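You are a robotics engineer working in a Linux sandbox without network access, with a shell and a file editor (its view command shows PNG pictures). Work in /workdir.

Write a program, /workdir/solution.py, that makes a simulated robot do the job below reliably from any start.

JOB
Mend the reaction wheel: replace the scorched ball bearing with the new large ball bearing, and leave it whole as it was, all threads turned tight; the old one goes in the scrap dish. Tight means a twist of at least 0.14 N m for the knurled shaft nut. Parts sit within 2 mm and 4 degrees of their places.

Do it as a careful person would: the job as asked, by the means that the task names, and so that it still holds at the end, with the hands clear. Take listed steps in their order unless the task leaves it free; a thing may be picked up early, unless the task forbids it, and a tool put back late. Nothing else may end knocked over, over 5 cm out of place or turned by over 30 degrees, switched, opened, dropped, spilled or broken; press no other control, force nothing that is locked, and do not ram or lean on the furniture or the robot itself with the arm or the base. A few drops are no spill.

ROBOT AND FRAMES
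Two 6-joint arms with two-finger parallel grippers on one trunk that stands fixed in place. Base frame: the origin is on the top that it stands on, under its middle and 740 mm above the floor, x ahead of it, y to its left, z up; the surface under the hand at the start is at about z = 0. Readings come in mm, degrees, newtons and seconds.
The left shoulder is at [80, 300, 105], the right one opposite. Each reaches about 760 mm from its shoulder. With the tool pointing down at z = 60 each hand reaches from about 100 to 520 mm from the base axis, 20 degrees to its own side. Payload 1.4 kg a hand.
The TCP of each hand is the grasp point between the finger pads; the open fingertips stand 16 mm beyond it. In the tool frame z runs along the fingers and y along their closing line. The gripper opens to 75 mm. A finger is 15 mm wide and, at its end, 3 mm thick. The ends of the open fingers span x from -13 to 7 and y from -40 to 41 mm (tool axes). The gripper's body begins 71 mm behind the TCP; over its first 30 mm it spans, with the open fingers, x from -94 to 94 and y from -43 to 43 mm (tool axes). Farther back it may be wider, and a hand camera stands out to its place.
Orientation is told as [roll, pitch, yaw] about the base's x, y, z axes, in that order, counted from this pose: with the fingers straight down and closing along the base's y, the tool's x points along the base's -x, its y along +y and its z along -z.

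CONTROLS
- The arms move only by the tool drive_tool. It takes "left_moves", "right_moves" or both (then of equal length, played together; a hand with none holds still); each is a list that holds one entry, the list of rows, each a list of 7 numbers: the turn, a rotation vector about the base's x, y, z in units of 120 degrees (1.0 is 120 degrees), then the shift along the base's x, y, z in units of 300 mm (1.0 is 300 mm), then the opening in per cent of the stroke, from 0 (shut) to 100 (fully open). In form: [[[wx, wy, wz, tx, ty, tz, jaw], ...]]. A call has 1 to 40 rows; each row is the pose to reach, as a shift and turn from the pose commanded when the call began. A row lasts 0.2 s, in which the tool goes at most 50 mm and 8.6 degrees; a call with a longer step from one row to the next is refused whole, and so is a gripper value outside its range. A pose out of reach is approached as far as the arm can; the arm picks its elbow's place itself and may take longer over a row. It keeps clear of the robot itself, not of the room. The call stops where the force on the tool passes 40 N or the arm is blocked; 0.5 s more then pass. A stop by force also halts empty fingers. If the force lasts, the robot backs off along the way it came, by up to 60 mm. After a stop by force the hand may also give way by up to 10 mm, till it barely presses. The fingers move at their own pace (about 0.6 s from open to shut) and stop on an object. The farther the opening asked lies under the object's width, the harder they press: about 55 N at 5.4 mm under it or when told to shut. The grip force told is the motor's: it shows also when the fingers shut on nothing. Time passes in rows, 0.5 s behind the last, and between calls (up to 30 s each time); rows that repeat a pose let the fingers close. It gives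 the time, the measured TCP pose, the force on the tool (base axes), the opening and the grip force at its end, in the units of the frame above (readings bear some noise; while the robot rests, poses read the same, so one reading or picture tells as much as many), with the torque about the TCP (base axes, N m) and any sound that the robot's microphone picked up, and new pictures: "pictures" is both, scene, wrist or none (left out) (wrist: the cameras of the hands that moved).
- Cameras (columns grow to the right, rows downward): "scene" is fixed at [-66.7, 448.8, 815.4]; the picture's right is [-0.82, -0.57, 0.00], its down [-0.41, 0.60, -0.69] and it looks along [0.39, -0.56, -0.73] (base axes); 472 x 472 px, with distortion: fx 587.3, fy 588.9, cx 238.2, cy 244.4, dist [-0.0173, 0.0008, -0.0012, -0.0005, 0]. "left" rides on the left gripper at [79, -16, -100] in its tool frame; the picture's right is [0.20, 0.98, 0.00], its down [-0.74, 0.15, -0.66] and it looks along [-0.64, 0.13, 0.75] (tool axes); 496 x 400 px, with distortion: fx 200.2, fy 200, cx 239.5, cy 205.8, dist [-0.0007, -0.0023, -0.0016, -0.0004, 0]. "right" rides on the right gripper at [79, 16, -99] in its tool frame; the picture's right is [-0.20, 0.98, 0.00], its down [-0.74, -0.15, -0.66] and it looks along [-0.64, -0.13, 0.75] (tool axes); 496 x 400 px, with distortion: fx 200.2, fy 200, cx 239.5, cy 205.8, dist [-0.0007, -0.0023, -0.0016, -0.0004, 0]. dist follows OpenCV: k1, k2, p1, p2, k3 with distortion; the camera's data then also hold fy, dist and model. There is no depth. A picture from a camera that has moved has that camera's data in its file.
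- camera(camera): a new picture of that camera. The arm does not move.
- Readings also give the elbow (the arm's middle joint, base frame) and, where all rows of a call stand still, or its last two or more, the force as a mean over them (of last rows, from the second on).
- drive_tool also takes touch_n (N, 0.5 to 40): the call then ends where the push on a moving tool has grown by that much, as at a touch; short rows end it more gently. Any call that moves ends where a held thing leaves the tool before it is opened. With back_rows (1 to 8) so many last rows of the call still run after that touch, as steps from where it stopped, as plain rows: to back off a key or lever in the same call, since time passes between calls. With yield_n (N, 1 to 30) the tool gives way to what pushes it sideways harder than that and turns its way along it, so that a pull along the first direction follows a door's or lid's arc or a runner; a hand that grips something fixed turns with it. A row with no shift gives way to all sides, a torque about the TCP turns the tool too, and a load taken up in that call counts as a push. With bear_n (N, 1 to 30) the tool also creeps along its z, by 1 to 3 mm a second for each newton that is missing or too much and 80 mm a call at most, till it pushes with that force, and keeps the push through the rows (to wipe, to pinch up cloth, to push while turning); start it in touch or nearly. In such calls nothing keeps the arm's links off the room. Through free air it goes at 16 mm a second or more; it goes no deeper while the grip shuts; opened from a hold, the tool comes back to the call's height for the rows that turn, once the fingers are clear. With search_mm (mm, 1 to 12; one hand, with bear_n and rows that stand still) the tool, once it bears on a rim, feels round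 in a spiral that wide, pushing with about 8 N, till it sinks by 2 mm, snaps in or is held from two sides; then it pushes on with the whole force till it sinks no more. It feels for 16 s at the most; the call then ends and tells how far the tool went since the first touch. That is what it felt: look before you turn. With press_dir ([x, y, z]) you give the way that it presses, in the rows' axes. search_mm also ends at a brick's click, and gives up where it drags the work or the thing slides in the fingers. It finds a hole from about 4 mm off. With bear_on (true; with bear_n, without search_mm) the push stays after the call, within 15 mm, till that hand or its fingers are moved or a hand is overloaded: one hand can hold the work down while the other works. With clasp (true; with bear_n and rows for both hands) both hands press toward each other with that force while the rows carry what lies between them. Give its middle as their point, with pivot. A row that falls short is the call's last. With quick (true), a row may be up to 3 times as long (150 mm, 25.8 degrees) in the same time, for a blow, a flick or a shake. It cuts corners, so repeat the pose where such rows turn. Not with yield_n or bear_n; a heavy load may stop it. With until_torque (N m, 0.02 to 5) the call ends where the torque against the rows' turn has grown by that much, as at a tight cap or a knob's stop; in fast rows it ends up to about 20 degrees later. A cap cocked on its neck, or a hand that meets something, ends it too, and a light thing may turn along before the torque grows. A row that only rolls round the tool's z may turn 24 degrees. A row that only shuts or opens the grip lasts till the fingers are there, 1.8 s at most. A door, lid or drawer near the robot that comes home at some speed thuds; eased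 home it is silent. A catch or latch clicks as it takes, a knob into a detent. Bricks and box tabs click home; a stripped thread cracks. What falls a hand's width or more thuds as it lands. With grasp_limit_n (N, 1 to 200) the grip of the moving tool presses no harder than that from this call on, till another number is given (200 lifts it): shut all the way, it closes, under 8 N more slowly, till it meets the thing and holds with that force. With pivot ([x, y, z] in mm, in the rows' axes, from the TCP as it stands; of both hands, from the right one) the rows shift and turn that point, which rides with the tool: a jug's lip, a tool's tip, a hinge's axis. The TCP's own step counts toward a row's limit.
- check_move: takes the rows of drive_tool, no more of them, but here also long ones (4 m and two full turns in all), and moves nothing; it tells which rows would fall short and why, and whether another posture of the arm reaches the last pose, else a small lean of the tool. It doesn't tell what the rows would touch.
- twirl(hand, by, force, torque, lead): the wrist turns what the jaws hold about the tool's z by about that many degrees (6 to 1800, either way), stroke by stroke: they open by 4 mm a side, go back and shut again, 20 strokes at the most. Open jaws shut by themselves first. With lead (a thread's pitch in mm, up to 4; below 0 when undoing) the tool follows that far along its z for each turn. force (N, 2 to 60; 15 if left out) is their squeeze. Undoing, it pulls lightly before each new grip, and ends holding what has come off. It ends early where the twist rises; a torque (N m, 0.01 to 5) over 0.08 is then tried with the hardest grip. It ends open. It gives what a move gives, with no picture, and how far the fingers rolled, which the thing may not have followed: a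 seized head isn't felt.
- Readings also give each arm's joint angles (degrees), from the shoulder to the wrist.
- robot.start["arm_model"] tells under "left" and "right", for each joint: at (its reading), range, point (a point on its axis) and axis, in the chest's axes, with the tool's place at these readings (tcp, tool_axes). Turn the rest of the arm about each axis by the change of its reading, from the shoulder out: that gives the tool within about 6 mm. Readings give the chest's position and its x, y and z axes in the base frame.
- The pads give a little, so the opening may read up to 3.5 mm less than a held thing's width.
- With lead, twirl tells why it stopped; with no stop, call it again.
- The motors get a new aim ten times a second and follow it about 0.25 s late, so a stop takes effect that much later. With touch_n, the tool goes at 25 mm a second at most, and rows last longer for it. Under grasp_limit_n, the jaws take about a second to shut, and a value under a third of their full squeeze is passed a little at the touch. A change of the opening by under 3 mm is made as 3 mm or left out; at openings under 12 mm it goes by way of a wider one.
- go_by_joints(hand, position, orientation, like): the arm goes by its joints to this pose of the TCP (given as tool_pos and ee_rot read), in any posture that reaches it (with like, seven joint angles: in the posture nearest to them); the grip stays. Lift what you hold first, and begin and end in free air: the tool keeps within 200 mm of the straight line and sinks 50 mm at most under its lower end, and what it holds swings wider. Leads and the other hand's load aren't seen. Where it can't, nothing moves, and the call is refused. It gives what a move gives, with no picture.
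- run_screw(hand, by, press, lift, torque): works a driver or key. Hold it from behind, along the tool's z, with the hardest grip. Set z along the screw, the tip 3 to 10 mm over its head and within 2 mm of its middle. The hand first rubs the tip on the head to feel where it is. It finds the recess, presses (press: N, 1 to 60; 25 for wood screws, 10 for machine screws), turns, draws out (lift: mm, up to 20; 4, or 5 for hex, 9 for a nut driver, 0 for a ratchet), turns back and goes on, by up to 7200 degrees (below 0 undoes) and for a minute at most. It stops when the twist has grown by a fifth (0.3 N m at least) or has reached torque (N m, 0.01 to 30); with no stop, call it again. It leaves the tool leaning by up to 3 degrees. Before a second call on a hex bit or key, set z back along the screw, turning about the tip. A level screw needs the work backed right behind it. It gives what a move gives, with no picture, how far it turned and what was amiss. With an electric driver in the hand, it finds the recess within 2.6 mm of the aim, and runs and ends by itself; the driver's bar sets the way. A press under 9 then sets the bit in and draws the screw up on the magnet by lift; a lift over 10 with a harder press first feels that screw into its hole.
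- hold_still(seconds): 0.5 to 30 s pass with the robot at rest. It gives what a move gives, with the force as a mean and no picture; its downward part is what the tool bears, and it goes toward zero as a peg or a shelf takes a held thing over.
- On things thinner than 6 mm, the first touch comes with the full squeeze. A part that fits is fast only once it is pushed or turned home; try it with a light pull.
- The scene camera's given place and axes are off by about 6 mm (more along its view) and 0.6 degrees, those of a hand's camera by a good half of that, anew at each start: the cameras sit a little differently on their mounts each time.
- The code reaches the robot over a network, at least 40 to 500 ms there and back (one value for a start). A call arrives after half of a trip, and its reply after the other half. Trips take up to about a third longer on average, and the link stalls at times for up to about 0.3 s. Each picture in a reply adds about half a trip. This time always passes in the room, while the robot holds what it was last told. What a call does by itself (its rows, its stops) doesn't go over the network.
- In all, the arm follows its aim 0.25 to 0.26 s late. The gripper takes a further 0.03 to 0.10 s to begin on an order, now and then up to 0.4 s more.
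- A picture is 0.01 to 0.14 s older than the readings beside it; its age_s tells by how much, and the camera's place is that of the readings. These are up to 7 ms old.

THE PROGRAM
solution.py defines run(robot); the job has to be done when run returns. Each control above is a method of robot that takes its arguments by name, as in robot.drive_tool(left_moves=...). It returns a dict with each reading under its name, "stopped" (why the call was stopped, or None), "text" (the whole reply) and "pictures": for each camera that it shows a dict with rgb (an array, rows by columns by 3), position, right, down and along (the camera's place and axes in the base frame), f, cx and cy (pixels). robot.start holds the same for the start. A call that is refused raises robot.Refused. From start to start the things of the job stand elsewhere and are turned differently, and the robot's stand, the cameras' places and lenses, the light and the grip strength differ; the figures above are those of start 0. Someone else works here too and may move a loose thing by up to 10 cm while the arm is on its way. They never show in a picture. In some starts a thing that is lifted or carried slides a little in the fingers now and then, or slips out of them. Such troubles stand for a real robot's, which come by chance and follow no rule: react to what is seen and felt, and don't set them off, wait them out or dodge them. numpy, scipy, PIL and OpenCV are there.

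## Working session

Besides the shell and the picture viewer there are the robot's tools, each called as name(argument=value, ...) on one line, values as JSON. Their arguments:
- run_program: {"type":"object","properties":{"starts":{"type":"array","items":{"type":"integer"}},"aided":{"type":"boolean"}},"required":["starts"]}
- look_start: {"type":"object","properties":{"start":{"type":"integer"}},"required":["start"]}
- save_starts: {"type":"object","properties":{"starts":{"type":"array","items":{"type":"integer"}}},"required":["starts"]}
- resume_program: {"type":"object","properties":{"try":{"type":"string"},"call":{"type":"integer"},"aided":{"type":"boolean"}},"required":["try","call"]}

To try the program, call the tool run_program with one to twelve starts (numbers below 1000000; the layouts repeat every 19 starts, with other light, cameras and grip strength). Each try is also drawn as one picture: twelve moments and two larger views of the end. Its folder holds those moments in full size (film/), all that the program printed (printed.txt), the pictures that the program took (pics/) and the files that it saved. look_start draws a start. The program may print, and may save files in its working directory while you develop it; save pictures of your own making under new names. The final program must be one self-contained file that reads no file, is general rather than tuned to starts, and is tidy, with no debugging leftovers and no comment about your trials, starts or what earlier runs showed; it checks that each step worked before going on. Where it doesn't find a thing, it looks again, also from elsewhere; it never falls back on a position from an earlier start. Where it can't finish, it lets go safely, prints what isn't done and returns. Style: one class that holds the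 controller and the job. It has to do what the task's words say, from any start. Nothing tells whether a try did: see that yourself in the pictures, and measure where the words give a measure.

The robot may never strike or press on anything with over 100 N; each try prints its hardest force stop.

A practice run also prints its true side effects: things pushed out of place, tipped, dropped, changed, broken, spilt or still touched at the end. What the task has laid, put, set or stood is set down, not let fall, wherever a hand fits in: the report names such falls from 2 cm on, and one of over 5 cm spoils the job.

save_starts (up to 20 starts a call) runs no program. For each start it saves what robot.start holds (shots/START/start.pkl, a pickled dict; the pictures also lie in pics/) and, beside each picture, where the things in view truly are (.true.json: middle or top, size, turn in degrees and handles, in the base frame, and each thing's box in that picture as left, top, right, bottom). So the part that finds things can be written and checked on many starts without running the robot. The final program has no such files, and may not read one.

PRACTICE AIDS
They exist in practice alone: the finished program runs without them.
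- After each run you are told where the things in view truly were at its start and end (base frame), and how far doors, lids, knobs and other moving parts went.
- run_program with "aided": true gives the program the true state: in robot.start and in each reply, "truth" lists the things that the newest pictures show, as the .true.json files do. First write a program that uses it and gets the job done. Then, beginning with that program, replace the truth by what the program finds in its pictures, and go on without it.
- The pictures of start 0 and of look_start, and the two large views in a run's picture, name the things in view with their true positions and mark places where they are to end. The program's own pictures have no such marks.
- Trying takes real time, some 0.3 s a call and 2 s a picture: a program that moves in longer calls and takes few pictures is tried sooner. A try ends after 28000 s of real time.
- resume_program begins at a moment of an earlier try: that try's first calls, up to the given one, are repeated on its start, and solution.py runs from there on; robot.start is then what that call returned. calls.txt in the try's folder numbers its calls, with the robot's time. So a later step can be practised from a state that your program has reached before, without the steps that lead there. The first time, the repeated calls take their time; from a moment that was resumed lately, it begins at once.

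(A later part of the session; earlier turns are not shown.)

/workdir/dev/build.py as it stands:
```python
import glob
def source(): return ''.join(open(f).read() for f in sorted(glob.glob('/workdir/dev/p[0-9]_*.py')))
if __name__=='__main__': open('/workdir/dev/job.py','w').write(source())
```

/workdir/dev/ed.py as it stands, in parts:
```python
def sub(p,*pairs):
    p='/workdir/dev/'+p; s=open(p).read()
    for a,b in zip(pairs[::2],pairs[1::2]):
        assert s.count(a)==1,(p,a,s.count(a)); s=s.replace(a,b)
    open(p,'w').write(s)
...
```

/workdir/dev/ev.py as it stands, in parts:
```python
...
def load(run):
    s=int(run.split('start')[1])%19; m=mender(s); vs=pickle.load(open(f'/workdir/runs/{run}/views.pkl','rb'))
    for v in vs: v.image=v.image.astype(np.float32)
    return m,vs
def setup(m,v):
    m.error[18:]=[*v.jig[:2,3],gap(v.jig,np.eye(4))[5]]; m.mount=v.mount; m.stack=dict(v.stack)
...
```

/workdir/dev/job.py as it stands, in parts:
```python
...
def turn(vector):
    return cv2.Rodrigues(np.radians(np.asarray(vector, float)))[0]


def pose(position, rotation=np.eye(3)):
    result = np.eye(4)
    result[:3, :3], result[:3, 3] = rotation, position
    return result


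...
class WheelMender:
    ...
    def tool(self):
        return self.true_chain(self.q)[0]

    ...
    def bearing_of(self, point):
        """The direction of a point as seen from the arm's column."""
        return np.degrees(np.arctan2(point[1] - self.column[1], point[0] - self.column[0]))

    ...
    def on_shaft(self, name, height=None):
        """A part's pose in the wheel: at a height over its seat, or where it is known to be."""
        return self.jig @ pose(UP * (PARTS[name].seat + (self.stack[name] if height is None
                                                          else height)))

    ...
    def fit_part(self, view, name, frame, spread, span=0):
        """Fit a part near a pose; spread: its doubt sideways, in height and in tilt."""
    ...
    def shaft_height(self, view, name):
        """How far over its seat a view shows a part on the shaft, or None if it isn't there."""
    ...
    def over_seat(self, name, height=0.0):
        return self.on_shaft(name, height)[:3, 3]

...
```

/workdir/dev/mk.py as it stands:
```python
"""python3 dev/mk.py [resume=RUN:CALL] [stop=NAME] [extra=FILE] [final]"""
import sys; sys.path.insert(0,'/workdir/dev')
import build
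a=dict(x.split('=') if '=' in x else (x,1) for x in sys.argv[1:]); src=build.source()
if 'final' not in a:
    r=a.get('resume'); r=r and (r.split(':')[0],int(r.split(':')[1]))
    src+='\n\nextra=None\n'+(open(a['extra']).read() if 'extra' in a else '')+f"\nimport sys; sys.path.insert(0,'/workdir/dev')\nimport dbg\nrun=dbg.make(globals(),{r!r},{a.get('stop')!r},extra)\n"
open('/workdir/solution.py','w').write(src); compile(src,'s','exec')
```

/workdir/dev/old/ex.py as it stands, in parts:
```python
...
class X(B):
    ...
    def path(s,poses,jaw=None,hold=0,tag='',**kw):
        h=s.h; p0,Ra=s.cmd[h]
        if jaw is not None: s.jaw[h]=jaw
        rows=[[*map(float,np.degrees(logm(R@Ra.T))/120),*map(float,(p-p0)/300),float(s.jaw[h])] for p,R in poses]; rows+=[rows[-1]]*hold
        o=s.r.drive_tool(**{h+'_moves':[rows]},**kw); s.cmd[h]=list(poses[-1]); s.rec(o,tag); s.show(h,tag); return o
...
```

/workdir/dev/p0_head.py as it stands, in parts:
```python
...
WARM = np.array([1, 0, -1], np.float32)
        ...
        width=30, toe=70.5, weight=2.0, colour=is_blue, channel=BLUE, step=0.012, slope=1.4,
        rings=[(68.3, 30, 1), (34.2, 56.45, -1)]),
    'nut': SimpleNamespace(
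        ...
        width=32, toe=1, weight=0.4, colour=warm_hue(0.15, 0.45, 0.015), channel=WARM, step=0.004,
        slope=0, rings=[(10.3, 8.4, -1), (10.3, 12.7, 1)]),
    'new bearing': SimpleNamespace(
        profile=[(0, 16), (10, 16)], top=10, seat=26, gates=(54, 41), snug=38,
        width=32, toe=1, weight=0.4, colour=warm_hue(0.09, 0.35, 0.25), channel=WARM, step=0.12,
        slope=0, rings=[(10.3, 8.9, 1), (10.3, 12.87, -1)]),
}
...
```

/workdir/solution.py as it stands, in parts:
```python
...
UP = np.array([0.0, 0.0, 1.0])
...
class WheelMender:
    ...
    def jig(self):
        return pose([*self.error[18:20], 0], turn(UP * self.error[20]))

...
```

```bash
cd /workdir; cat dev/p3_hand.py; cat dev/p4_job.py
```

```text
    # ---------------------------------------------------------------- reaching and carrying

    @staticmethod
    def grip_of(name, lean=0.0):
        """A part's pose in tool axes when it is gripped with the hand leaning outward."""
        axes = turn([0, lean, 0]) @ DOWN
        toe = ((PAD_MIDDLE - FINGER_EDGE[1:3]) @ axes[:, 2]).max()
        return pose(PAD_MIDDLE - axes[:, 2] * (PARTS[name].toe + toe), axes)

    def hand_for(self, foot, grip, yaw=0.0, tip=0.0):
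        """The hand's pose that stands a gripped part upright at foot, or tipped outward by tip."""
        direction = self.bearing_of(foot)
        axes = turn(UP * (direction + yaw)) @ DOWN
        axis = axes @ grip[:3, 2]
        axes = turn(unit(np.cross(axis, UP)) * np.degrees(np.arccos(min(axis[2], 1)))) @ axes
        axes = turn(turn(UP * direction) @ [0, -tip, 0]) @ axes
        return pose(foot - axes @ grip[:3, 3], axes)

    def reach(self, foot, grip, yaw=0.0):
        """Like hand_for, tipped outward no more than the arm needs to get there."""
        for tip in range(0, 66, 2):
            goal = self.hand_for(foot, grip, yaw, tip)
            if self.joints_for(goal) is not None:
                return goal
        raise RuntimeError('a place is out of reach')

    def yaw_of(self, grip):
        """How far the hand is rolled from facing away from the arm's column."""
        heading = turn(-UP * self.bearing_of(carry(self.tool, grip[:3, 3]))) @ self.tool[:3, 1]
        return np.degrees(np.arctan2(-heading[0], heading[1]))

    def obstacles(self, skip=()):
        """Upright cylinders (x, y, radius, top) round all that the hand has to keep off."""
        mast = self.now['chest position'][:2]
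        cylinders = [(*mast, 48, 85), (*mast, 28, 900), (*self.column, 62, 900),
                     (self.column[0], -self.column[1], 62, 900),
                     (*self.jig[:2, 3], 57, 24), (*self.jig[:2, 3], 7, SHAFT_TIP)]
        cylinders += [(*carry(self.jig, [*corner * 0.6, 0])[:2], 46, 20) for corner in PLATE]
        cylinders += [(*snag[:2], 50, 95) for snag in self.snags]
        stands = {**self.places, **{name: self.on_shaft(name) for name in self.stack}}
        for name, frame in stands.items():
            if name == 'dish' and name not in skip:
                cylinders += [(*carry(frame, [x, y, 0])[:2], 25, DISH.top)
                              for x in (-35, 0, 35) for y in (-20, 20)]
            elif name not in skip:
                cylinders += [(*frame[:2, 3], radius, frame[2, 3] + height)
                              for height, radius in PARTS[name].profile[1:]]
        return np.array(cylinders)

    def clearance(self, goal, width, obstacles):
        """How far the hand and its load stay from the obstacles."""
        pieces = self.hand_pieces(width) + [box(CAMERA_BODY)]
        points = [(piece[:, None] + share * (piece - piece[:, None])).reshape(-1, 3)
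                  for piece in pieces for share in (0.25, 0.5)]
        if self.held:
            points.append(carry(self.held.pose, solid(PARTS[self.held.name].profile[:2])[::4]))
        points = carry(goal, np.vstack(points))
        aside = np.linalg.norm(points[:, None, :2] - obstacles[:, :2], axis=2) - obstacles[:, 2]
        return np.maximum(aside, points[:, 2:] - obstacles[:, 3]).min()

    def route(self, foot, grip, yaw=0.0):
        """Poses up, across and down to a part's place. A load is kept as low as is safe."""
        goal, obstacles = self.reach(foot, grip, yaw), self.obstacles()
        obstacles = obstacles[obstacles[:, 3] < 500]
        here = carry(self.tool, grip[:3, 3])
        if np.linalg.norm(here[:2] - foot[:2]) < 12:
            return [goal]
        lowest = 46 if self.held else 96 - max(grip[2, 3] - FINGER_EDGE[1, 2], 0)
        for level in lowest + np.arange(0, 73, 12):
            rise = here[2] < level - 3
            start = self.reach(np.r_[here[:2], level], grip, self.yaw_of(grip)) if rise else self.tool
            end = self.reach(np.r_[foot[:2], level], grip, yaw) if foot[2] < level else goal
            ends = (self.solve(start, self.q)[0], self.joints_for(end))
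            if all(self.clearance(self.true_chain(self.between(*ends, share))[0],
                                  max(self.jaw, self.width), obstacles) > 9
                   for share in np.linspace(0.08, 0.92, 12)):
                break
        return [start] * int(rise) + [end] + [goal] * int(foot[2] < level)

    def travel(self, foot, grip, yaw=0.0):
        self.go(*self.route(foot, grip, yaw), pictures='wrist')

    def rise(self, height):
        """Go straight up, leaning outward where the arm needs that."""
        grip = self.held.pose if self.held else pose([0, 0, 0], self.tool[:3, :3].T)
        self.go(self.reach(carry(self.tool, grip[:3, 3]) + UP * height, grip, self.yaw_of(grip)),
                speed=100, free=False, pictures='wrist')

    def align(self, goal_in, side, height=None, tries=4):
        """Look and correct until the hand is at the pose that goal_in reads from the view."""
        for attempt in range(tries + 1):
            goal = goal_in(self.look())
            miss = gap(goal, self.tool)
            worst = max(np.linalg.norm(miss[:2]) / side, abs(miss[2]) / (height or 1.2 * side),
                        np.linalg.norm(miss[3:5]) / max(side, 1.2))
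            if worst < 1 + 0.2 * attempt or attempt == tries:
                return
            self.go(goal, pictures='wrist')

    def grasp(self, name, frame, squeeze=200):
        """Shut the fingers on a part that stands at frame."""
        self.set_jaw(0, grasp_limit_n=squeeze)
        if not -4 < self.width - PARTS[name].width < 1.5:
            raise RuntimeError('the %s could not be gripped' % name)
        self.held = SimpleNamespace(name=name, pose=np.linalg.inv(self.tool) @ frame)

    def release(self, spare=12):
        name, self.held = self.held.name, None
        self.set_jaw(PARTS[name].width + spare)

    def load_foot(self):
        return carry(self.tool, self.held.pose[:3, 3])

    def gauge(self, view, spread=(1.5, 1.5, 1.5)):
        """Measure how the held part sits, also if it has slid or swung between the pads."""
        name, frame = self.held.name, view.tool @ self.held.pose
        plane, steps = view.image @ PARTS[name].channel, np.arange(-10, 10.1)
        shifts = box([steps, [0], steps + 3]) @ view.tool[:3, :3].T
        swings = [pose(PAD_MIDDLE, turn([0, angle, 0])) @ pose(-PAD_MIDDLE)
                  for angle in range(-24, 25, 6)]
        slid = max((self.scan(view, view.tool @ swing @ self.held.pose,
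                              lambda eye: self.part_outline(name, eye), plane, view.blind, shifts)
                    for swing in swings), key=lambda pair: pair[1])[0]
        found = self.fit_part(view, name, frame, spread, 4)
        other = self.fit_part(view, name, slid, (2, 2, 4))
        if other.count > 1.3 * found.count + 3:
            found = other
        if found.good:
            self.held.pose = np.linalg.inv(view.tool) @ found.pose

    # ---------------------------------------------------------------- finding things

    def stand(self, direction, distance, height, lean):
        """A pose to look from; the direction counts toward the robot's middle."""
        direction = direction * self.inward
        return pose(self.around(direction, distance, height),
                    turn(UP * direction) @ turn([0, -lean, 0]) @ DOWN)

    def overlook(self, stand):
        self.go(stand, jaw=None if self.held else 75, pictures='wrist')
        return self.snap()

    def find_wheel(self, hand):
        """Sweep the table with one hand's camera; give the views if they show the wheel."""
        self.learn_arm('right' if hand == 'left' else 'left')
        self.go(self.stand(-48, 227, 185, 10))
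        self.learn_arm(hand)
        views = [self.overlook(self.stand(direction, *HIGH_STAND))
                 for direction in (-28, 0, 30, 55, 80)]
        fits = [self.fit_fingers(view) for view in views]
        most = max(count for _, count in fits)
        if most < 30:
            raise RuntimeError('the camera does not show the fingers')
        self.mount[:3, 3] -= np.median([shift for shift, count in fits if count > 0.8 * most], 0)
        tries = [self.find_jig(view) for view in views]
        for direction in (68, 42, 15):
            if any(place is not None for _, place in tries):
                break
            views.append(self.overlook(self.stand(direction, *SEARCH_STANDS[1])))
            tries.append(self.find_jig(views[-1]))
        best = int(np.argmax([count for count, _ in tries]))
        if tries[best][1] is None:
            return []
        self.error[18:] = tries[best][1]
        for view in [views[best]] + views[:best] + views[best + 1:]:
            self.register(view, WIDE_REACHES)
        return [self.orient(view) for view in views]

    def survey(self):
        """Find the wheel and choose the hand for it; then the dish, the bearing and bare table."""
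        views = self.find_wheel('left')
        if not views or self.jig[1, 3] < -40:
            views = self.find_wheel('right')
        if not views:
            raise RuntimeError('the wheel was not found')
        self.grid, self.room = self.clear_table(views)
        for name in ('dish', 'new bearing'):
            if not self.note(views, name):
                self.search(name)

    def note(self, views, name):
        """Take a thing's place from the fit that is best and that most other fits agree with."""
        if name == 'dish':
            seen = [found for found in map(self.see_dish, views) if found]
        else:
            seen = [found for view in views for found in self.sightings(view, name)]

        def support(found):
            return found.count + sum(other.count for other in seen if np.linalg.norm(
                other.pose[:2, 3] - found.pose[:2, 3]) < 20)

        if seen:
            self.places[name] = max(seen, key=support).pose
        return bool(seen)

    def search(self, name):
        """Look for a thing from above: first round where it was last, then all over the table."""
        if name in self.places:
            self.lost_at[name] = self.places.pop(name)[:3, 3]
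        last = self.lost_at.get(name, self.tool[:3, 3])
        stands = [self.stand(direction, *row)
                  for row in SEARCH_STANDS for direction in range(-46, 91, 17)]
        obstacles = self.obstacles()
        stands = [stand for stand in stands if stand[0, 3] < self.jig[0, 3] + LEAFLET_GAP
                  and self.joints_for(stand) is not None
                  and self.clearance(stand, 75, obstacles) > 15]
        stands.sort(key=lambda stand: np.linalg.norm(carry(stand, [-15, 0, 100])[:2] - last[:2]))
        self.rise(max(140 - self.tool[2, 3], 0))
        for stand in stands:
            view = self.overlook(stand)
            self.register(view)
            if self.note([view], name):
                return
        raise RuntimeError('the %s was not found' % name)

    # ---------------------------------------------------------------- on the table

    def hold_for(self, name, foot):
        """The yaw and the grip that take a part off the table with room round the hand."""
        obstacles, width, options = self.obstacles([name]), PARTS[name].width + 20, []
        for lean in range(0, 37, 6):
            grip = self.grip_of(name, lean)
            for yaw in (0, 30, -30, 60, -60, 90, -90):
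                goals = [self.hand_for(foot + UP * height, grip, yaw) for height in (0, 30)]
                if all(self.joints_for(goal) is not None for goal in goals):
                    room = min(self.clearance(goal, width, obstacles) for goal in goals)
                    options.append((lean + abs(yaw) / 10 + 3 * max(15 - room, 0), yaw, grip))
        if not options:
            raise RuntimeError('the %s is out of reach' % name)
        return min(options, key=lambda option: option[0])[1:]

    def hover(self, name):
        """Bring the open fingers over a part on the table; give the view, the yaw and the grip."""
        part = PARTS[name]
        if name not in self.places:
            self.search(name)
        for _ in range(4):
            foot = self.places[name][:3, 3] * [1, 1, 0]
            yaw, grip = self.hold_for(name, foot)
            self.jaw = part.width + 20
            self.travel(foot + UP * (part.top - part.toe + 24), grip, yaw)
            view = self.look()
            if not self.note([view], name):
                self.search(name)
            elif np.linalg.norm(self.places[name][:2, 3] - foot[:2]) < 12:
                return view, yaw, grip
        raise RuntimeError('the %s was not found from near by' % name)

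    def fetch(self, name):
        """Pick a part up from the table."""
        _, yaw, grip = self.hover(name)

        def goal_in(view):
            found = self.fit_part(view, name, self.places[name], (2, 1.5, 0.3), 4)
            if not found.good:
                raise RuntimeError('the %s is no longer under the hand' % name)
            self.places[name] = found.pose
            return self.hand_for(found.pose[:3, 3], grip, yaw)

        foot, above = self.places[name][:3, 3], PARTS[name].top - PARTS[name].toe + 10
        self.go(*[self.hand_for(foot + UP * height, grip, yaw) for height in (above, 0.5)],
                speed=70, pictures='wrist')
        self.align(goal_in, 1.3, 1.1)
        self.grasp(name, self.places[name])
        del self.places[name]
        self.rise(18)
        self.gauge(self.look())

    def parking_spot(self, name):
        """A bare place near the wheel where the hand can stand a part and take it up again."""
        radius, wheel = PARTS[name].profile[0][1], self.jig[:3, 3]
        distance = np.linalg.norm(self.grid[:, :2] - self.column, axis=1)
        spare = self.room - radius - 22
        for other, frame in self.places.items():
            size = 70 if other == 'dish' else PARTS[other].profile[0][1]
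            apart = 70 if 'cover' in (name, other) else 55
            spare = np.minimum(spare, np.linalg.norm(self.grid - frame[:3, 3], axis=1)
                               - radius - size - apart)
        for snag in self.snags:
            spare = np.minimum(spare, np.linalg.norm((self.grid - snag)[:, :2], axis=1) - 130)
        cost = (np.linalg.norm(self.grid - wheel, axis=1) + 12 * np.maximum(-spare, 0)
                + 3 * np.maximum(np.abs(distance - 290) - 70, 0)
                + 1.5 * np.maximum(self.grid[:, 0] - wheel[0] - 20, 0)
                + 0.6 * np.maximum((wheel[1] - self.grid[:, 1]) * np.sign(self.column[1]) + 60, 0))
        obstacles = self.obstacles()
        for index in np.argsort(cost)[:400:3]:
            goal = self.hand_for(self.grid[index], self.held.pose)
            if (self.joints_for(goal) is not None
                    and self.clearance(goal, PARTS[name].width + 14, obstacles) > 8):
                return self.grid[index]
        raise RuntimeError('there is no room to put the %s down' % name)

    def set_down(self):
        """Stand the held part on a bare place: lower it till the table bears it, and let go."""
        name = self.held.name
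        part, spot = PARTS[name], self.parking_spot(name)
        self.travel(spot + UP * 16, self.held.pose)
        self.gauge(self.look())
        for depth in (0, 4, 8):
            self.go(self.reach(spot - UP * depth, self.held.pose), speed=30, free=False,
                    push=-part.weight - 1)
            if self.load_foot()[2] > -depth - 1:
                break
        self.places[name] = pose(self.load_foot() * [1, 1, 0])
        self.release()
        self.rise(part.top - part.toe + 16)

    def scrap(self, name):
        """Lay a part in the dish, and see it lying there."""
        if not self.held and name not in self.stack and self.lies_in_dish(name):
            return
        self.take(name)
        for _ in range(4):
            foot = self.places['dish'][:3, 3] * [1, 1, 0]
            self.travel(foot + UP * 52, self.held.pose)
            view = self.look()
            self.gauge(view)
            if not self.note([view], 'dish'):
                self.search('dish')
            elif np.linalg.norm(self.places['dish'][:2, 3] - foot[:2]) < 25:
                break
        else:
            raise RuntimeError('the dish was not found from near by')
        foot, grip = carry(self.places['dish'], UP * DISH.floor), self.held.pose
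        points = np.vstack([carry(grip, solid(PARTS[name].profile)),
                            *self.hand_pieces(self.width)[1:]])
        lift = foot[2] - carry(self.reach(foot, grip), points)[:, 2].min()
        self.go(*[self.reach(foot + UP * (lift + height), grip) for height in (28, 2)], speed=60)
        if self.load_foot()[2] > foot[2] + lift + 5:
            self.go(self.reach(foot + UP * lift, grip), speed=30, free=False)
        self.places[name] = pose([*self.load_foot()[:2], foot[2]])
        self.release(8)
        if not self.lies_in_dish(name):
            raise RuntimeError('the %s is not seen in the dish' % name)

    def lies_in_dish(self, name):
        """Look whether a part has the dish's colour all round it."""
        if name not in self.places:
            self.search(name)
        self.travel(self.places[name][:3, 3] * [1, 1, 0] + UP * 56, self.grip_of(name))
        return self.in_dish(self.look(), name)

    def in_dish(self, view, name):
        hulls = [cv2.convexHull(points) for points in self.blobs(view, DISH.colour, DISH.floor)]
        circles = map(cv2.minEnclosingCircle, self.blobs(view, PARTS[name].colour, DISH.floor))
        return any(11 < size < 40 and cv2.pointPolygonTest(hull, middle, True) > size / 2 + 4
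                   for middle, size in circles for hull in hulls)
```

```bash
cd /workdir; cat dev/p5_back.py; cat dev/p9_main.py; cat dev/ed.py dev/ev.py dev/off.py
```

```text
    # ---------------------------------------------------------------- on the shaft

    def over_seat(self, name, height=0.0):
        return self.on_shaft(name, height)[:3, 3]

    def load_height(self):
        return self.load_foot()[2] - PARTS[self.held.name].seat

    @staticmethod
    def clear_height(name):
        """How far over its seat a part has to be to pass over the rest of the wheel."""
        return SHAFT_TIP + (12 if name == 'cover' else 8) - PARTS[name].seat

    def shaft_grip(self, name):
        """The grip with the least lean in which the arm can lift a part clear of the wheel."""
        foot = self.over_seat(name, self.clear_height(name) + 10)
        for lean in range(0, 30, 2):
            if self.joints_for(self.hand_for(foot, self.grip_of(name, lean))) is not None:
                return self.grip_of(name, lean)
        raise RuntimeError('the wheel is out of reach')

    def above_shaft(self, name, grip):
        """Bring the open fingers over a part in the wheel, and look."""
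        part = PARTS[name]
        self.jaw = part.width + 16
        height = max(SHAFT_TIP - part.seat, part.top + self.stack.get(name, 0)) - part.toe + 10
        self.travel(self.over_seat(name, height), grip)
        views = []

        def goal_in(view):
            views.append(view)
            return self.reach(self.over_seat(name, height), grip)

        self.align(goal_in, 3.5)
        return views[-1]

    def grip_on_shaft(self, name):
        grip = self.shaft_grip(name)
        self.above_shaft(name, grip)

        def goal_in(view=None):
            return self.hand_for(self.on_shaft(name)[:3, 3], grip)

        self.go(goal_in(), speed=60, pictures='wrist')
        self.align(goal_in, 1.1)
        self.grasp(name, self.on_shaft(name))

    def slide(self, way):
        """Work the held part up (1) off its fit or down (-1) to its seat, harder while it stays."""
        name, height = self.held.name, self.load_height()
        part, force, step = PARTS[name], 0.0, 14.0
        while way < 0 or height < part.snug:
            target = max(height + way * step, -1)
            self.go(self.hand_for(self.over_seat(name, target), self.held.pose), speed=45,
                    push=way * force - part.weight * (way < 0 < force), free=False)
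            before, height = height, self.load_height()
            if height < part.snug:
                self.stack[name] = max(height, 0)
            if way * (height - before) > 4.5:
                step = 12
            elif force > 30:
                break
            elif force and name not in self.stack:
                raise RuntimeError('the %s does not go on the shaft' % name)
            else:
                force, step = force + 6.7, 4
        else:
            return True
        self.go(self.hand_for(self.over_seat(name, height), self.held.pose), free=False)
        return False

    def pull_off(self, name):
        self.grip_on_shaft(name)
        if not self.slide(1):
            raise RuntimeError('the %s does not come off' % name)
        del self.stack[name]
        if name == 'flywheel':
            self.stack.pop('small bearing', None)
        self.go(self.reach(self.over_seat(name, self.clear_height(name)), self.held.pose), speed=70,
                free=False)

    def take(self, name):
        """Get a part into the hand from wherever it is."""
        if self.held:
            return
        if name not in self.stack:
            self.fetch(name)
        elif name == 'nut':
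            self.unscrew_nut()
        else:
            self.pull_off(name)

    def park(self, name):
        """Get a part out of the wheel and onto the table."""
        if not self.held and name not in self.stack:
            if name not in self.places:
                self.search(name)
            if not self.on_jig(self.places[name][:3, 3], PARTS[name].profile[0][1]):
                return
        self.take(name)
        self.set_down()

    def check_shaft(self, view, name):
        """Note whether a view shows a part on the shaft, and tell whether it is home."""
        height = self.shaft_height(view, name)
        self.stack.pop(name, None)
        if height is not None:
            self.stack[name] = max(height, 0)
        return height is not None and height < HOME

    def press_on(self, name):
        """Put a part on the shaft and push it home, until it is seen there."""
        part = PARTS[name]
        if name in self.stack:
            self.grip_on_shaft(name)
        else:
            self.take(name)
            self.travel(self.over_seat(name, self.clear_height(name)), self.held.pose)
            for gate in part.gates:
                def goal_in(view):
                    self.gauge(view, (0.8, 0.8, 0.8))
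                    return self.reach(self.over_seat(name, gate), self.held.pose)

                if gate != part.gates[0]:
                    self.go(self.reach(self.over_seat(name, gate), self.held.pose), speed=50,
                            pictures='wrist')
                self.align(goal_in, 0.9 if gate == part.gates[-1] else 1.6, 2.5)
        self.slide(-1)
        self.release()
        if not self.check_shaft(self.above_shaft(name, self.shaft_grip(name)), name):
            raise RuntimeError('the %s is not home' % name)
        self.stack[name] = 0.0

    def see_to(self, name):
        """Fit a part that should have come back with another one, unless it is seen at home."""
        if self.held or not self.check_shaft(self.above_shaft(name, self.shaft_grip(name)), name):
            self.press_on(name)

    # ---------------------------------------------------------------- the nut

    def grip_nut(self, yaw, squeeze):
        """Open the fingers, roll them to yaw round the nut, measure its height and shut them."""
        grip, self.held = self.grip_of('nut'), None

        def goal_in(view=None):
            height = view and self.nut_height(view, self.stack['nut'])
            if height is not None:
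                self.stack['nut'] = height
            return self.hand_for(self.on_shaft('nut')[:3, 3] + UP * 0.5, grip, yaw)

        self.go(goal_in(), jaw=44, spin=110, quick=True, pictures='wrist')
        self.align(goal_in, 1.3, 1.2, 3)
        self.grasp('nut', self.on_shaft('nut'), squeeze)

    def roll_nut(self, height, yaw, spin=110, **options):
        goal = self.hand_for(self.over_seat('nut', height), self.held.pose, yaw)
        return self.go(goal, spin=spin, quick=True, free=False, **options)

    def unscrew_nut(self):
        """Undo the nut stroke by stroke, until a light pull takes it off."""
        self.above_shaft('nut', self.grip_of('nut'))
        for _ in range(18):
            self.grip_nut(-STROKE, 200)
            self.stack['nut'] += PITCH * STROKE / 180
            height = self.stack['nut']
            self.roll_nut(height, STROKE)
            if height > PARTS['nut'].snug - 0.7:
                self.roll_nut(height + 2, STROKE, push=4)
                if self.load_height() > height + 4.5:
                    self.roll_nut(22, STROKE)
                    del self.stack['nut']
                    self.roll_nut(22, 0)
                    return
                self.roll_nut(height, STROKE)
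        raise RuntimeError('the nut does not come off')

    def start_nut(self):
        """Set the held nut on the shaft's tip, trying until its hole slips over it."""
        nut = PARTS['nut']

        def centre(view, height):
            hole = self.nut_hole(view, pose(np.r_[self.load_foot()[:2], height]))
            if hole is not None:
                foot = hole - nut.top * (view.tool @ self.held.pose)[:3, 2]
                self.held.pose[:3, 3] = carry(np.linalg.inv(view.tool), foot)

        def goal_in(view):
            centre(view, self.load_foot()[2])
            return self.hand_for(self.over_seat('nut', nut.gates[0]), self.held.pose)

        self.travel(self.over_seat('nut', 18), self.held.pose)
        for _ in range(7):
            self.align(goal_in, 0.7, 1.8)
            self.roll_nut(nut.snug - 1, 0, speed=20, push=-2.5, pictures='wrist')
            view = self.look()
            height = self.nut_height(view, nut.snug)
            if (height is not None and height < nut.snug + 1.6
                    and self.load_foot()[2] < SHAFT_TIP):
                centre(view, nut.seat + height)
                self.stack['nut'] = height
                return
            centre(view, SHAFT_TIP + 0.2)
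            self.roll_nut(nut.gates[0] + 1, 0, pictures='wrist')
        raise RuntimeError('the nut does not go on the shaft')

    def screw_on(self, name):
        """Run the nut down until it has stopped the hand twice on its seat.

        The squeeze is light enough that the fingers slip before the thread is overloaded.
        """
        if name not in self.stack:
            self.take(name)
            self.start_nut()
        else:
            self.above_shaft(name, self.grip_of(name))
        lead, stops, squeeze = PITCH * STROKE / 180, 0, 35
        for _ in range(22):
            if not self.held:
                self.grip_nut(STROKE, squeeze)
            height = self.stack[name]
            self.stack[name] = max(height - lead, 0)
            if height > lead + 0.6:
                self.roll_nut(height - lead, -STROKE, push=-2.5 * (height > PARTS[name].snug - 1.2))
            elif self.roll_nut(self.stack[name], -STROKE, 35, until_torque=TIGHT):
                stops, squeeze = 0, squeeze + 8 * (height < 0.2)
            else:
                stops += 1
            self.held = None
            if stops >= 2 and height < 0.5 and self.yaw_of(self.grip_of(name)) > STROKE - 60:
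                self.set_jaw(44)
                self.rise(30)
                return
        raise RuntimeError('the nut does not get tight')

    # ---------------------------------------------------------------- the job

    def recover(self, name):
        """After a setback: empty the hand, and find out whether the part is in the wheel."""
        if self.held and name not in self.stack:
            if self.blocked and not self.on_jig(self.load_foot(), 0):
                self.snags.append(self.load_foot())
            self.rise(max(self.clear_height(name) - self.load_height(), 0))
            self.set_down()
            return
        self.held = None
        self.set_jaw(min(max(self.width, PARTS[name].width) + 14, 75))
        self.rise(max(140 - self.tool[2, 3], 0))
        if name not in self.places:
            self.travel(self.over_seat('cover', 50), self.shaft_grip('cover'))
            self.check_shaft(self.look(), name)

    def persist(self, action, name):
        for attempt in range(ATTEMPTS):
            try:
                if attempt:
                    self.recover(name)
                return action(name)
            except RuntimeError as error:
                if attempt == ATTEMPTS - 1:
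                    raise
                print('Trying again, as %s.' % error)

    def withdraw(self):
        """Put down or let go of what is held, and lift the hand clear."""
        if self.held and self.held.name not in self.stack:
            self.rise(max(self.clear_height(self.held.name) - self.load_height(), 0))
            self.set_down()
        self.held = None
        self.set_jaw(75)
        self.rise(max(165 - self.tool[2, 3], 0))

    def steps(self):
        plan = [('take the cover off', self.park, 'cover'),
                ('take the nut off', self.park, 'nut'),
                ('take the flywheel off', self.park, 'flywheel'),
                ('scrap the old bearing', self.scrap, 'old bearing'),
                ('fit the new bearing', self.press_on, 'new bearing'),
                ('fit the flywheel', self.press_on, 'flywheel'),
                ('fit the small bearing', self.see_to, 'small bearing'),
                ('tighten the nut', self.screw_on, 'nut'),
                ('fit the cover', self.press_on, 'cover')]
        return [('find the things', self.survey)] + [
            (text, partial(self.persist, action, name)) for text, action, name in plan]

    def work(self):
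        steps = self.steps()
        try:
            while steps:
                steps[0][1]()
                del steps[0]
            print('The wheel is mended.')
        except RuntimeError as error:
            print('Stopped, as %s. Not done: %s.' % (error, ', '.join(text for text, _ in steps)))
        try:
            self.withdraw()
        except RuntimeError as error:
            print('The hand is not clear, as %s.' % error)


def run(robot):
    WheelMender(robot).work()
def sub(p,*pairs):
    p='/workdir/dev/'+p; s=open(p).read()
    for a,b in zip(pairs[::2],pairs[1::2]):
        assert s.count(a)==1,(p,a,s.count(a)); s=s.replace(a,b)
    open(p,'w').write(s)
def cut(p,start,end,new):
    p='/workdir/dev/'+p; s=open(p).read(); assert s.count(start)==1,(start,s.count(start))
    a=s.index(start); b=s.index(end,a+1) if end else len(s); open(p,'w').write(s[:a]+new+s[b:])
"""detector evaluation on saved views: python3 dev/ev.py RUN... """
import sys,time; sys.path.insert(0,'/workdir/dev')
from off import *
NAMES={'cover':'wheel cover','nut':'knurled shaft nut','flywheel':'flywheel','small bearing':'small ball bearing','old bearing':'scorched ball bearing','new bearing':'large ball bearing','dish':'scrap dish'}
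def load(run):
    s=int(run.split('start')[1])%19; m=mender(s); vs=pickle.load(open(f'/workdir/runs/{run}/views.pkl','rb'))
    for v in vs: v.image=v.image.astype(np.float32)
    return m,vs
def setup(m,v):
    m.error[18:]=[*v.jig[:2,3],gap(v.jig,np.eye(4))[5]]; m.mount=v.mount; m.stack=dict(v.stack)
def truth(v,name):
    t=v.true.get(NAMES[name]); o=v.true.get('wheel0')
    if not t or not o: return None
    return np.r_[v.jig[:2,3]+np.array(t['centre'][:2])-o['centre'][:2],t['foot_top_z'][0]]
if __name__=='__main__':
  for run in sys.argv[1:]:
    m,vs=load(run); print(run,len(vs),list(vs[-1].true))
    for k,v in enumerate(vs):
        setup(m,v)
        out=[]
        for name in ['cover','nut','flywheel','small bearing','old bearing','new bearing']:
            t=truth(v,name)
            for f in m.sightings(v,name):
                e=np.linalg.norm(f.pose[:2,3]-t[:2]) if t is not None else 999
                if f.good or e<20: out.append(f"{name[:7]}:{'T' if e<20 else 'F!'}{'' if e<20 else np.round(f.pose[:2,3]-v.jig[:2,3])} {f.count}/{f.share:.2f} d{np.linalg.norm(f.pose[:3,3]-v.eye):.0f} z{f.pose[2,3]:.0f}")
        print(k,v.n,' | '.join(out))
import sys,pickle,types,copy; sys.path.insert(0,'/workdir/dev')
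import build; open('/workdir/dev/job.py','w').write(build.source())
from job import *
np.set_printoptions(precision=2,suppress=True,linewidth=200)
def mender(s=0):
    st=pickle.load(open(f'/workdir/shots/{s}/start.pkl','rb'))
    return WheelMender(types.SimpleNamespace(start=st,Refused=ValueError))
def feed(m,o):
    m.now.update(o); m.now['pictures']=dict(o['pictures']); m.read_joints(); return m.snap()
def draw(m,v,items,scale=2,crop=None,blind=True):
    im=(np.clip(v.image*.6,0,1)**(1/2.2)*255).astype(np.uint8)
    if blind: im[(v.blind>0)&(cv2.erode(v.blind,np.ones((3,3)))==0)]=(0,200,200)
    im=cv2.resize(im,None,fx=scale,fy=scale,interpolation=cv2.INTER_CUBIC)
    for T,o in items:
        P,u,n=m.trace(v,T,o if callable(o) else (lambda e:m.part_outline(o,e)))
        for a,b in zip(u,n):
            a=(a+.5)*scale-.5; cv2.line(im,tuple(a.round().astype(int).tolist()),tuple((a+4*b).round().astype(int).tolist()),(0,255,0),1); cv2.circle(im,tuple(a.round().astype(int).tolist()),1,(255,0,0),-1)
    if crop is not None:
        c,h=crop; c=((m.project(v,c)+.5)*scale).astype(int); im=np.pad(im,((h,h),(h,h),(0,0)))[max(c[1],0):max(c[1],0)+2*h,max(c[0],0):max(c[0],0)+2*h]
    return im[::-1,::-1]
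def sheet(ims,cols,out='/tmp/a.png'):
    h=max(i.shape[0] for i in ims); w=max(i.shape[1] for i in ims); W=np.zeros((h*((len(ims)+cols-1)//cols),w*cols,3),np.uint8)
    for k,i in enumerate(ims): W[h*(k//cols):h*(k//cols)+i.shape[0],w*(k%cols):w*(k%cols)+i.shape[1]]=i
    cv2.imwrite(out,W[...,::-1])
```

```bash
cd /workdir; cat > /tmp/ed1.py <<'EOF'
import sys; sys.path.insert(0,'/workdir/dev')
from ed import *
sub('p0_head.py','rings=[(68.3, 30, 1), (34.2, 56.45, -1)]','rings=[(68.8, 30.1, 1), (34.7, 56.5, -1)]',
 'rings=[(10.3, 8.4, -1), (10.3, 12.7, 1)]','rings=[(10.5, 8.9, -1), (10.5, 13, 1)]',
 "channel=WARM, step=0.12,\n        slope=0, rings=[(10.3, 8.9, 1), (10.3, 12.87, -1)]","channel=WARM, step=0.06,\n        slope=0, rings=[(10.7, 8.9, 1), (10.7, 12.9, -1)]")
EOF
python3 /tmp/ed1.py; cat /tmp/e5.py; ls runs; python3 dev/mk.py
```

```text
import sys; sys.path.insert(0,'/workdir/dev')
from ev import *
import collections
D={r:load(r) for r in ['016_start2','016_start12','016_start0']}
def test(name,rings):
    PARTS[name].rings=rings
    for run,(m,vs) in D.items():
        out=[]
        for k,v in enumerate(vs):
            setup(m,v)
            if np.linalg.norm(v.tool[:2,3]-v.jig[:2,3])<10 and not v.held:
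                f=m.fit_part(v,name,m.on_shaft(name,0),(1.5,1.5,1.5),3)
                if f.good: out.append([*(f.pose[:3,3]-m.over_seat(name))@turn(UP*m.bearing_of(v.jig[:3,3])),*np.degrees(f.pose[:3,2]@turn(UP*m.bearing_of(v.jig[:3,3])))[:2],f.count,f.share])
        if out: print(name,rings,run,len(out),np.mean(out,0),np.std(out,0))
for r in ([(68.3,30,1),(34.2,56.45,-1)],[(68.3,30,1),(34.2,56.7,-1)],[(68.3,30.3,1),(34.2,56.7,-1)],[(69,30,1),(35,56.45,-1)]): test('cover',r)
for r in ([(10.3,8.4,-1),(10.3,12.7,1)],[(10.3,8.8,-1),(10.3,12.9,1)],[(10.3,9.2,-1),(10.3,12.9,1)]): test('old bearing',r)
test('new bearing',PARTS['new bearing'].rings)
m,vs=D['016_start2']; ims=[]
PARTS['old bearing'].rings=[(10.3,8.4,-1),(10.3,12.7,1)]
for k,name in [(30,'old bearing'),(49,'new bearing'),(41,'new bearing')]:
    v=vs[k]; setup(m,v); T=m.on_shaft(name,0) if not v.held else v.tool@v.held.pose
    ims.append(draw(m,v,[(T,name)],8,(T[:3,3]+[0,0,10],240)))
sheet(ims,3)
002_start0
003_start0
004_start0
005_start0
006_start0
007_start0
008_start0
009_start0
010_start0
011_start0
012_start0
013_start0
014_start0
015_start0
016_start0
016_start12
016_start18
016_start2
```

```bash
cd /workdir; cat > /tmp/e6.py <<'EOF'
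import sys; sys.path.insert(0,'/workdir/dev')
from ev import *
D={r:load(r) for r in ['016_start2','016_start12','016_start0']}
def test(name):
    for run,(m,vs) in D.items():
        out=[]
        for k,v in enumerate(vs):
            setup(m,v)
            if np.linalg.norm(v.tool[:2,3]-v.jig[:2,3])<10 and not v.held:
                f=m.fit_part(v,name,m.on_shaft(name,0),(1.5,1.5,1.5),3)
                if f.good: out.append([*(f.pose[:3,3]-m.over_seat(name))@turn(UP*m.bearing_of(v.jig[:3,3])),*np.degrees(f.pose[:3,2]@turn(UP*m.bearing_of(v.jig[:3,3])))[:2],f.count,f.share, m.shaft_height(v,name) or -99])
        if out: print(name,run,len(out),np.mean(out,0),np.std(out,0))
for n in ['cover','old bearing','new bearing','flywheel','small bearing']: test(n)
EOF
python3 /tmp/e6.py; python3 dev/mk.py
```

```text
cover 016_start2 22 [ 0.35  0.26  0.68 -1.07 -0.49 61.41  0.71  0.68] [0.07 0.07 0.27 0.18 0.09 2.52 0.05 0.3 ]
cover 016_start12 3 [ 0.44  0.16  0.29 -0.48 -0.14 57.    0.66  0.22] [0.23 0.12 0.54 0.14 0.13 2.94 0.04 0.56]
cover 016_start0 6 [ 0.25  0.13  0.08 -0.52 -0.11 56.33  0.72  0.02] [0.1  0.09 0.17 0.22 0.09 3.35 0.06 0.18]
old bearing 016_start2 3 [-0.4  -0.12  1.34 -1.    0.2  47.    0.77  1.04] [0.09 0.08 0.31 0.26 0.2  2.45 0.04 0.21]
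old bearing 016_start12 3 [-0.5  -0.14  1.26 -0.65  0.03 45.    0.74  0.85] [0.05 0.01 0.07 0.06 0.05 0.82 0.01 0.03]
new bearing 016_start2 9 [-0.21  0.04  0.62 -0.33  0.16 47.33  0.79  0.48] [0.12 0.04 0.22 0.34 0.16 0.94 0.02 0.17]
new bearing 016_start12 1 [-0.76  0.    0.72  0.06  0.22 47.    0.78 -0.17] [0. 0. 0. 0. 0. 0. 0. 0.]
flywheel 016_start2 32 [ 0.04  0.25  0.43 -0.11  0.26 82.38  0.78  0.47] [0.15 0.26 0.12 0.31 0.38 8.61 0.06 0.11]
flywheel 016_start12 37 [-0.16  0.08  0.24 -0.24  0.07 80.89  0.76  0.25] [0.09 0.09 0.11 0.31 0.21 9.06 0.07 0.09]
flywheel 016_start0 15 [-0.22  0.07  0.22 -0.11  0.12 75.27  0.7   0.21] [ 0.06  0.12  0.13  0.27  0.34 10.28  0.06  0.14]
small bearing 016_start2 4 [ 0.01  0.17  0.07 -0.6  -0.3  50.75  0.86  0.05] [0.23 0.15 0.15 0.64 0.21 2.95 0.05 0.05]
small bearing 016_start12 4 [-0.03 -0.05 -0.11  0.01  0.27 45.75  0.78 -0.23] [0.43 0.14 0.29 0.36 0.21 4.15 0.07 0.2 ]
```

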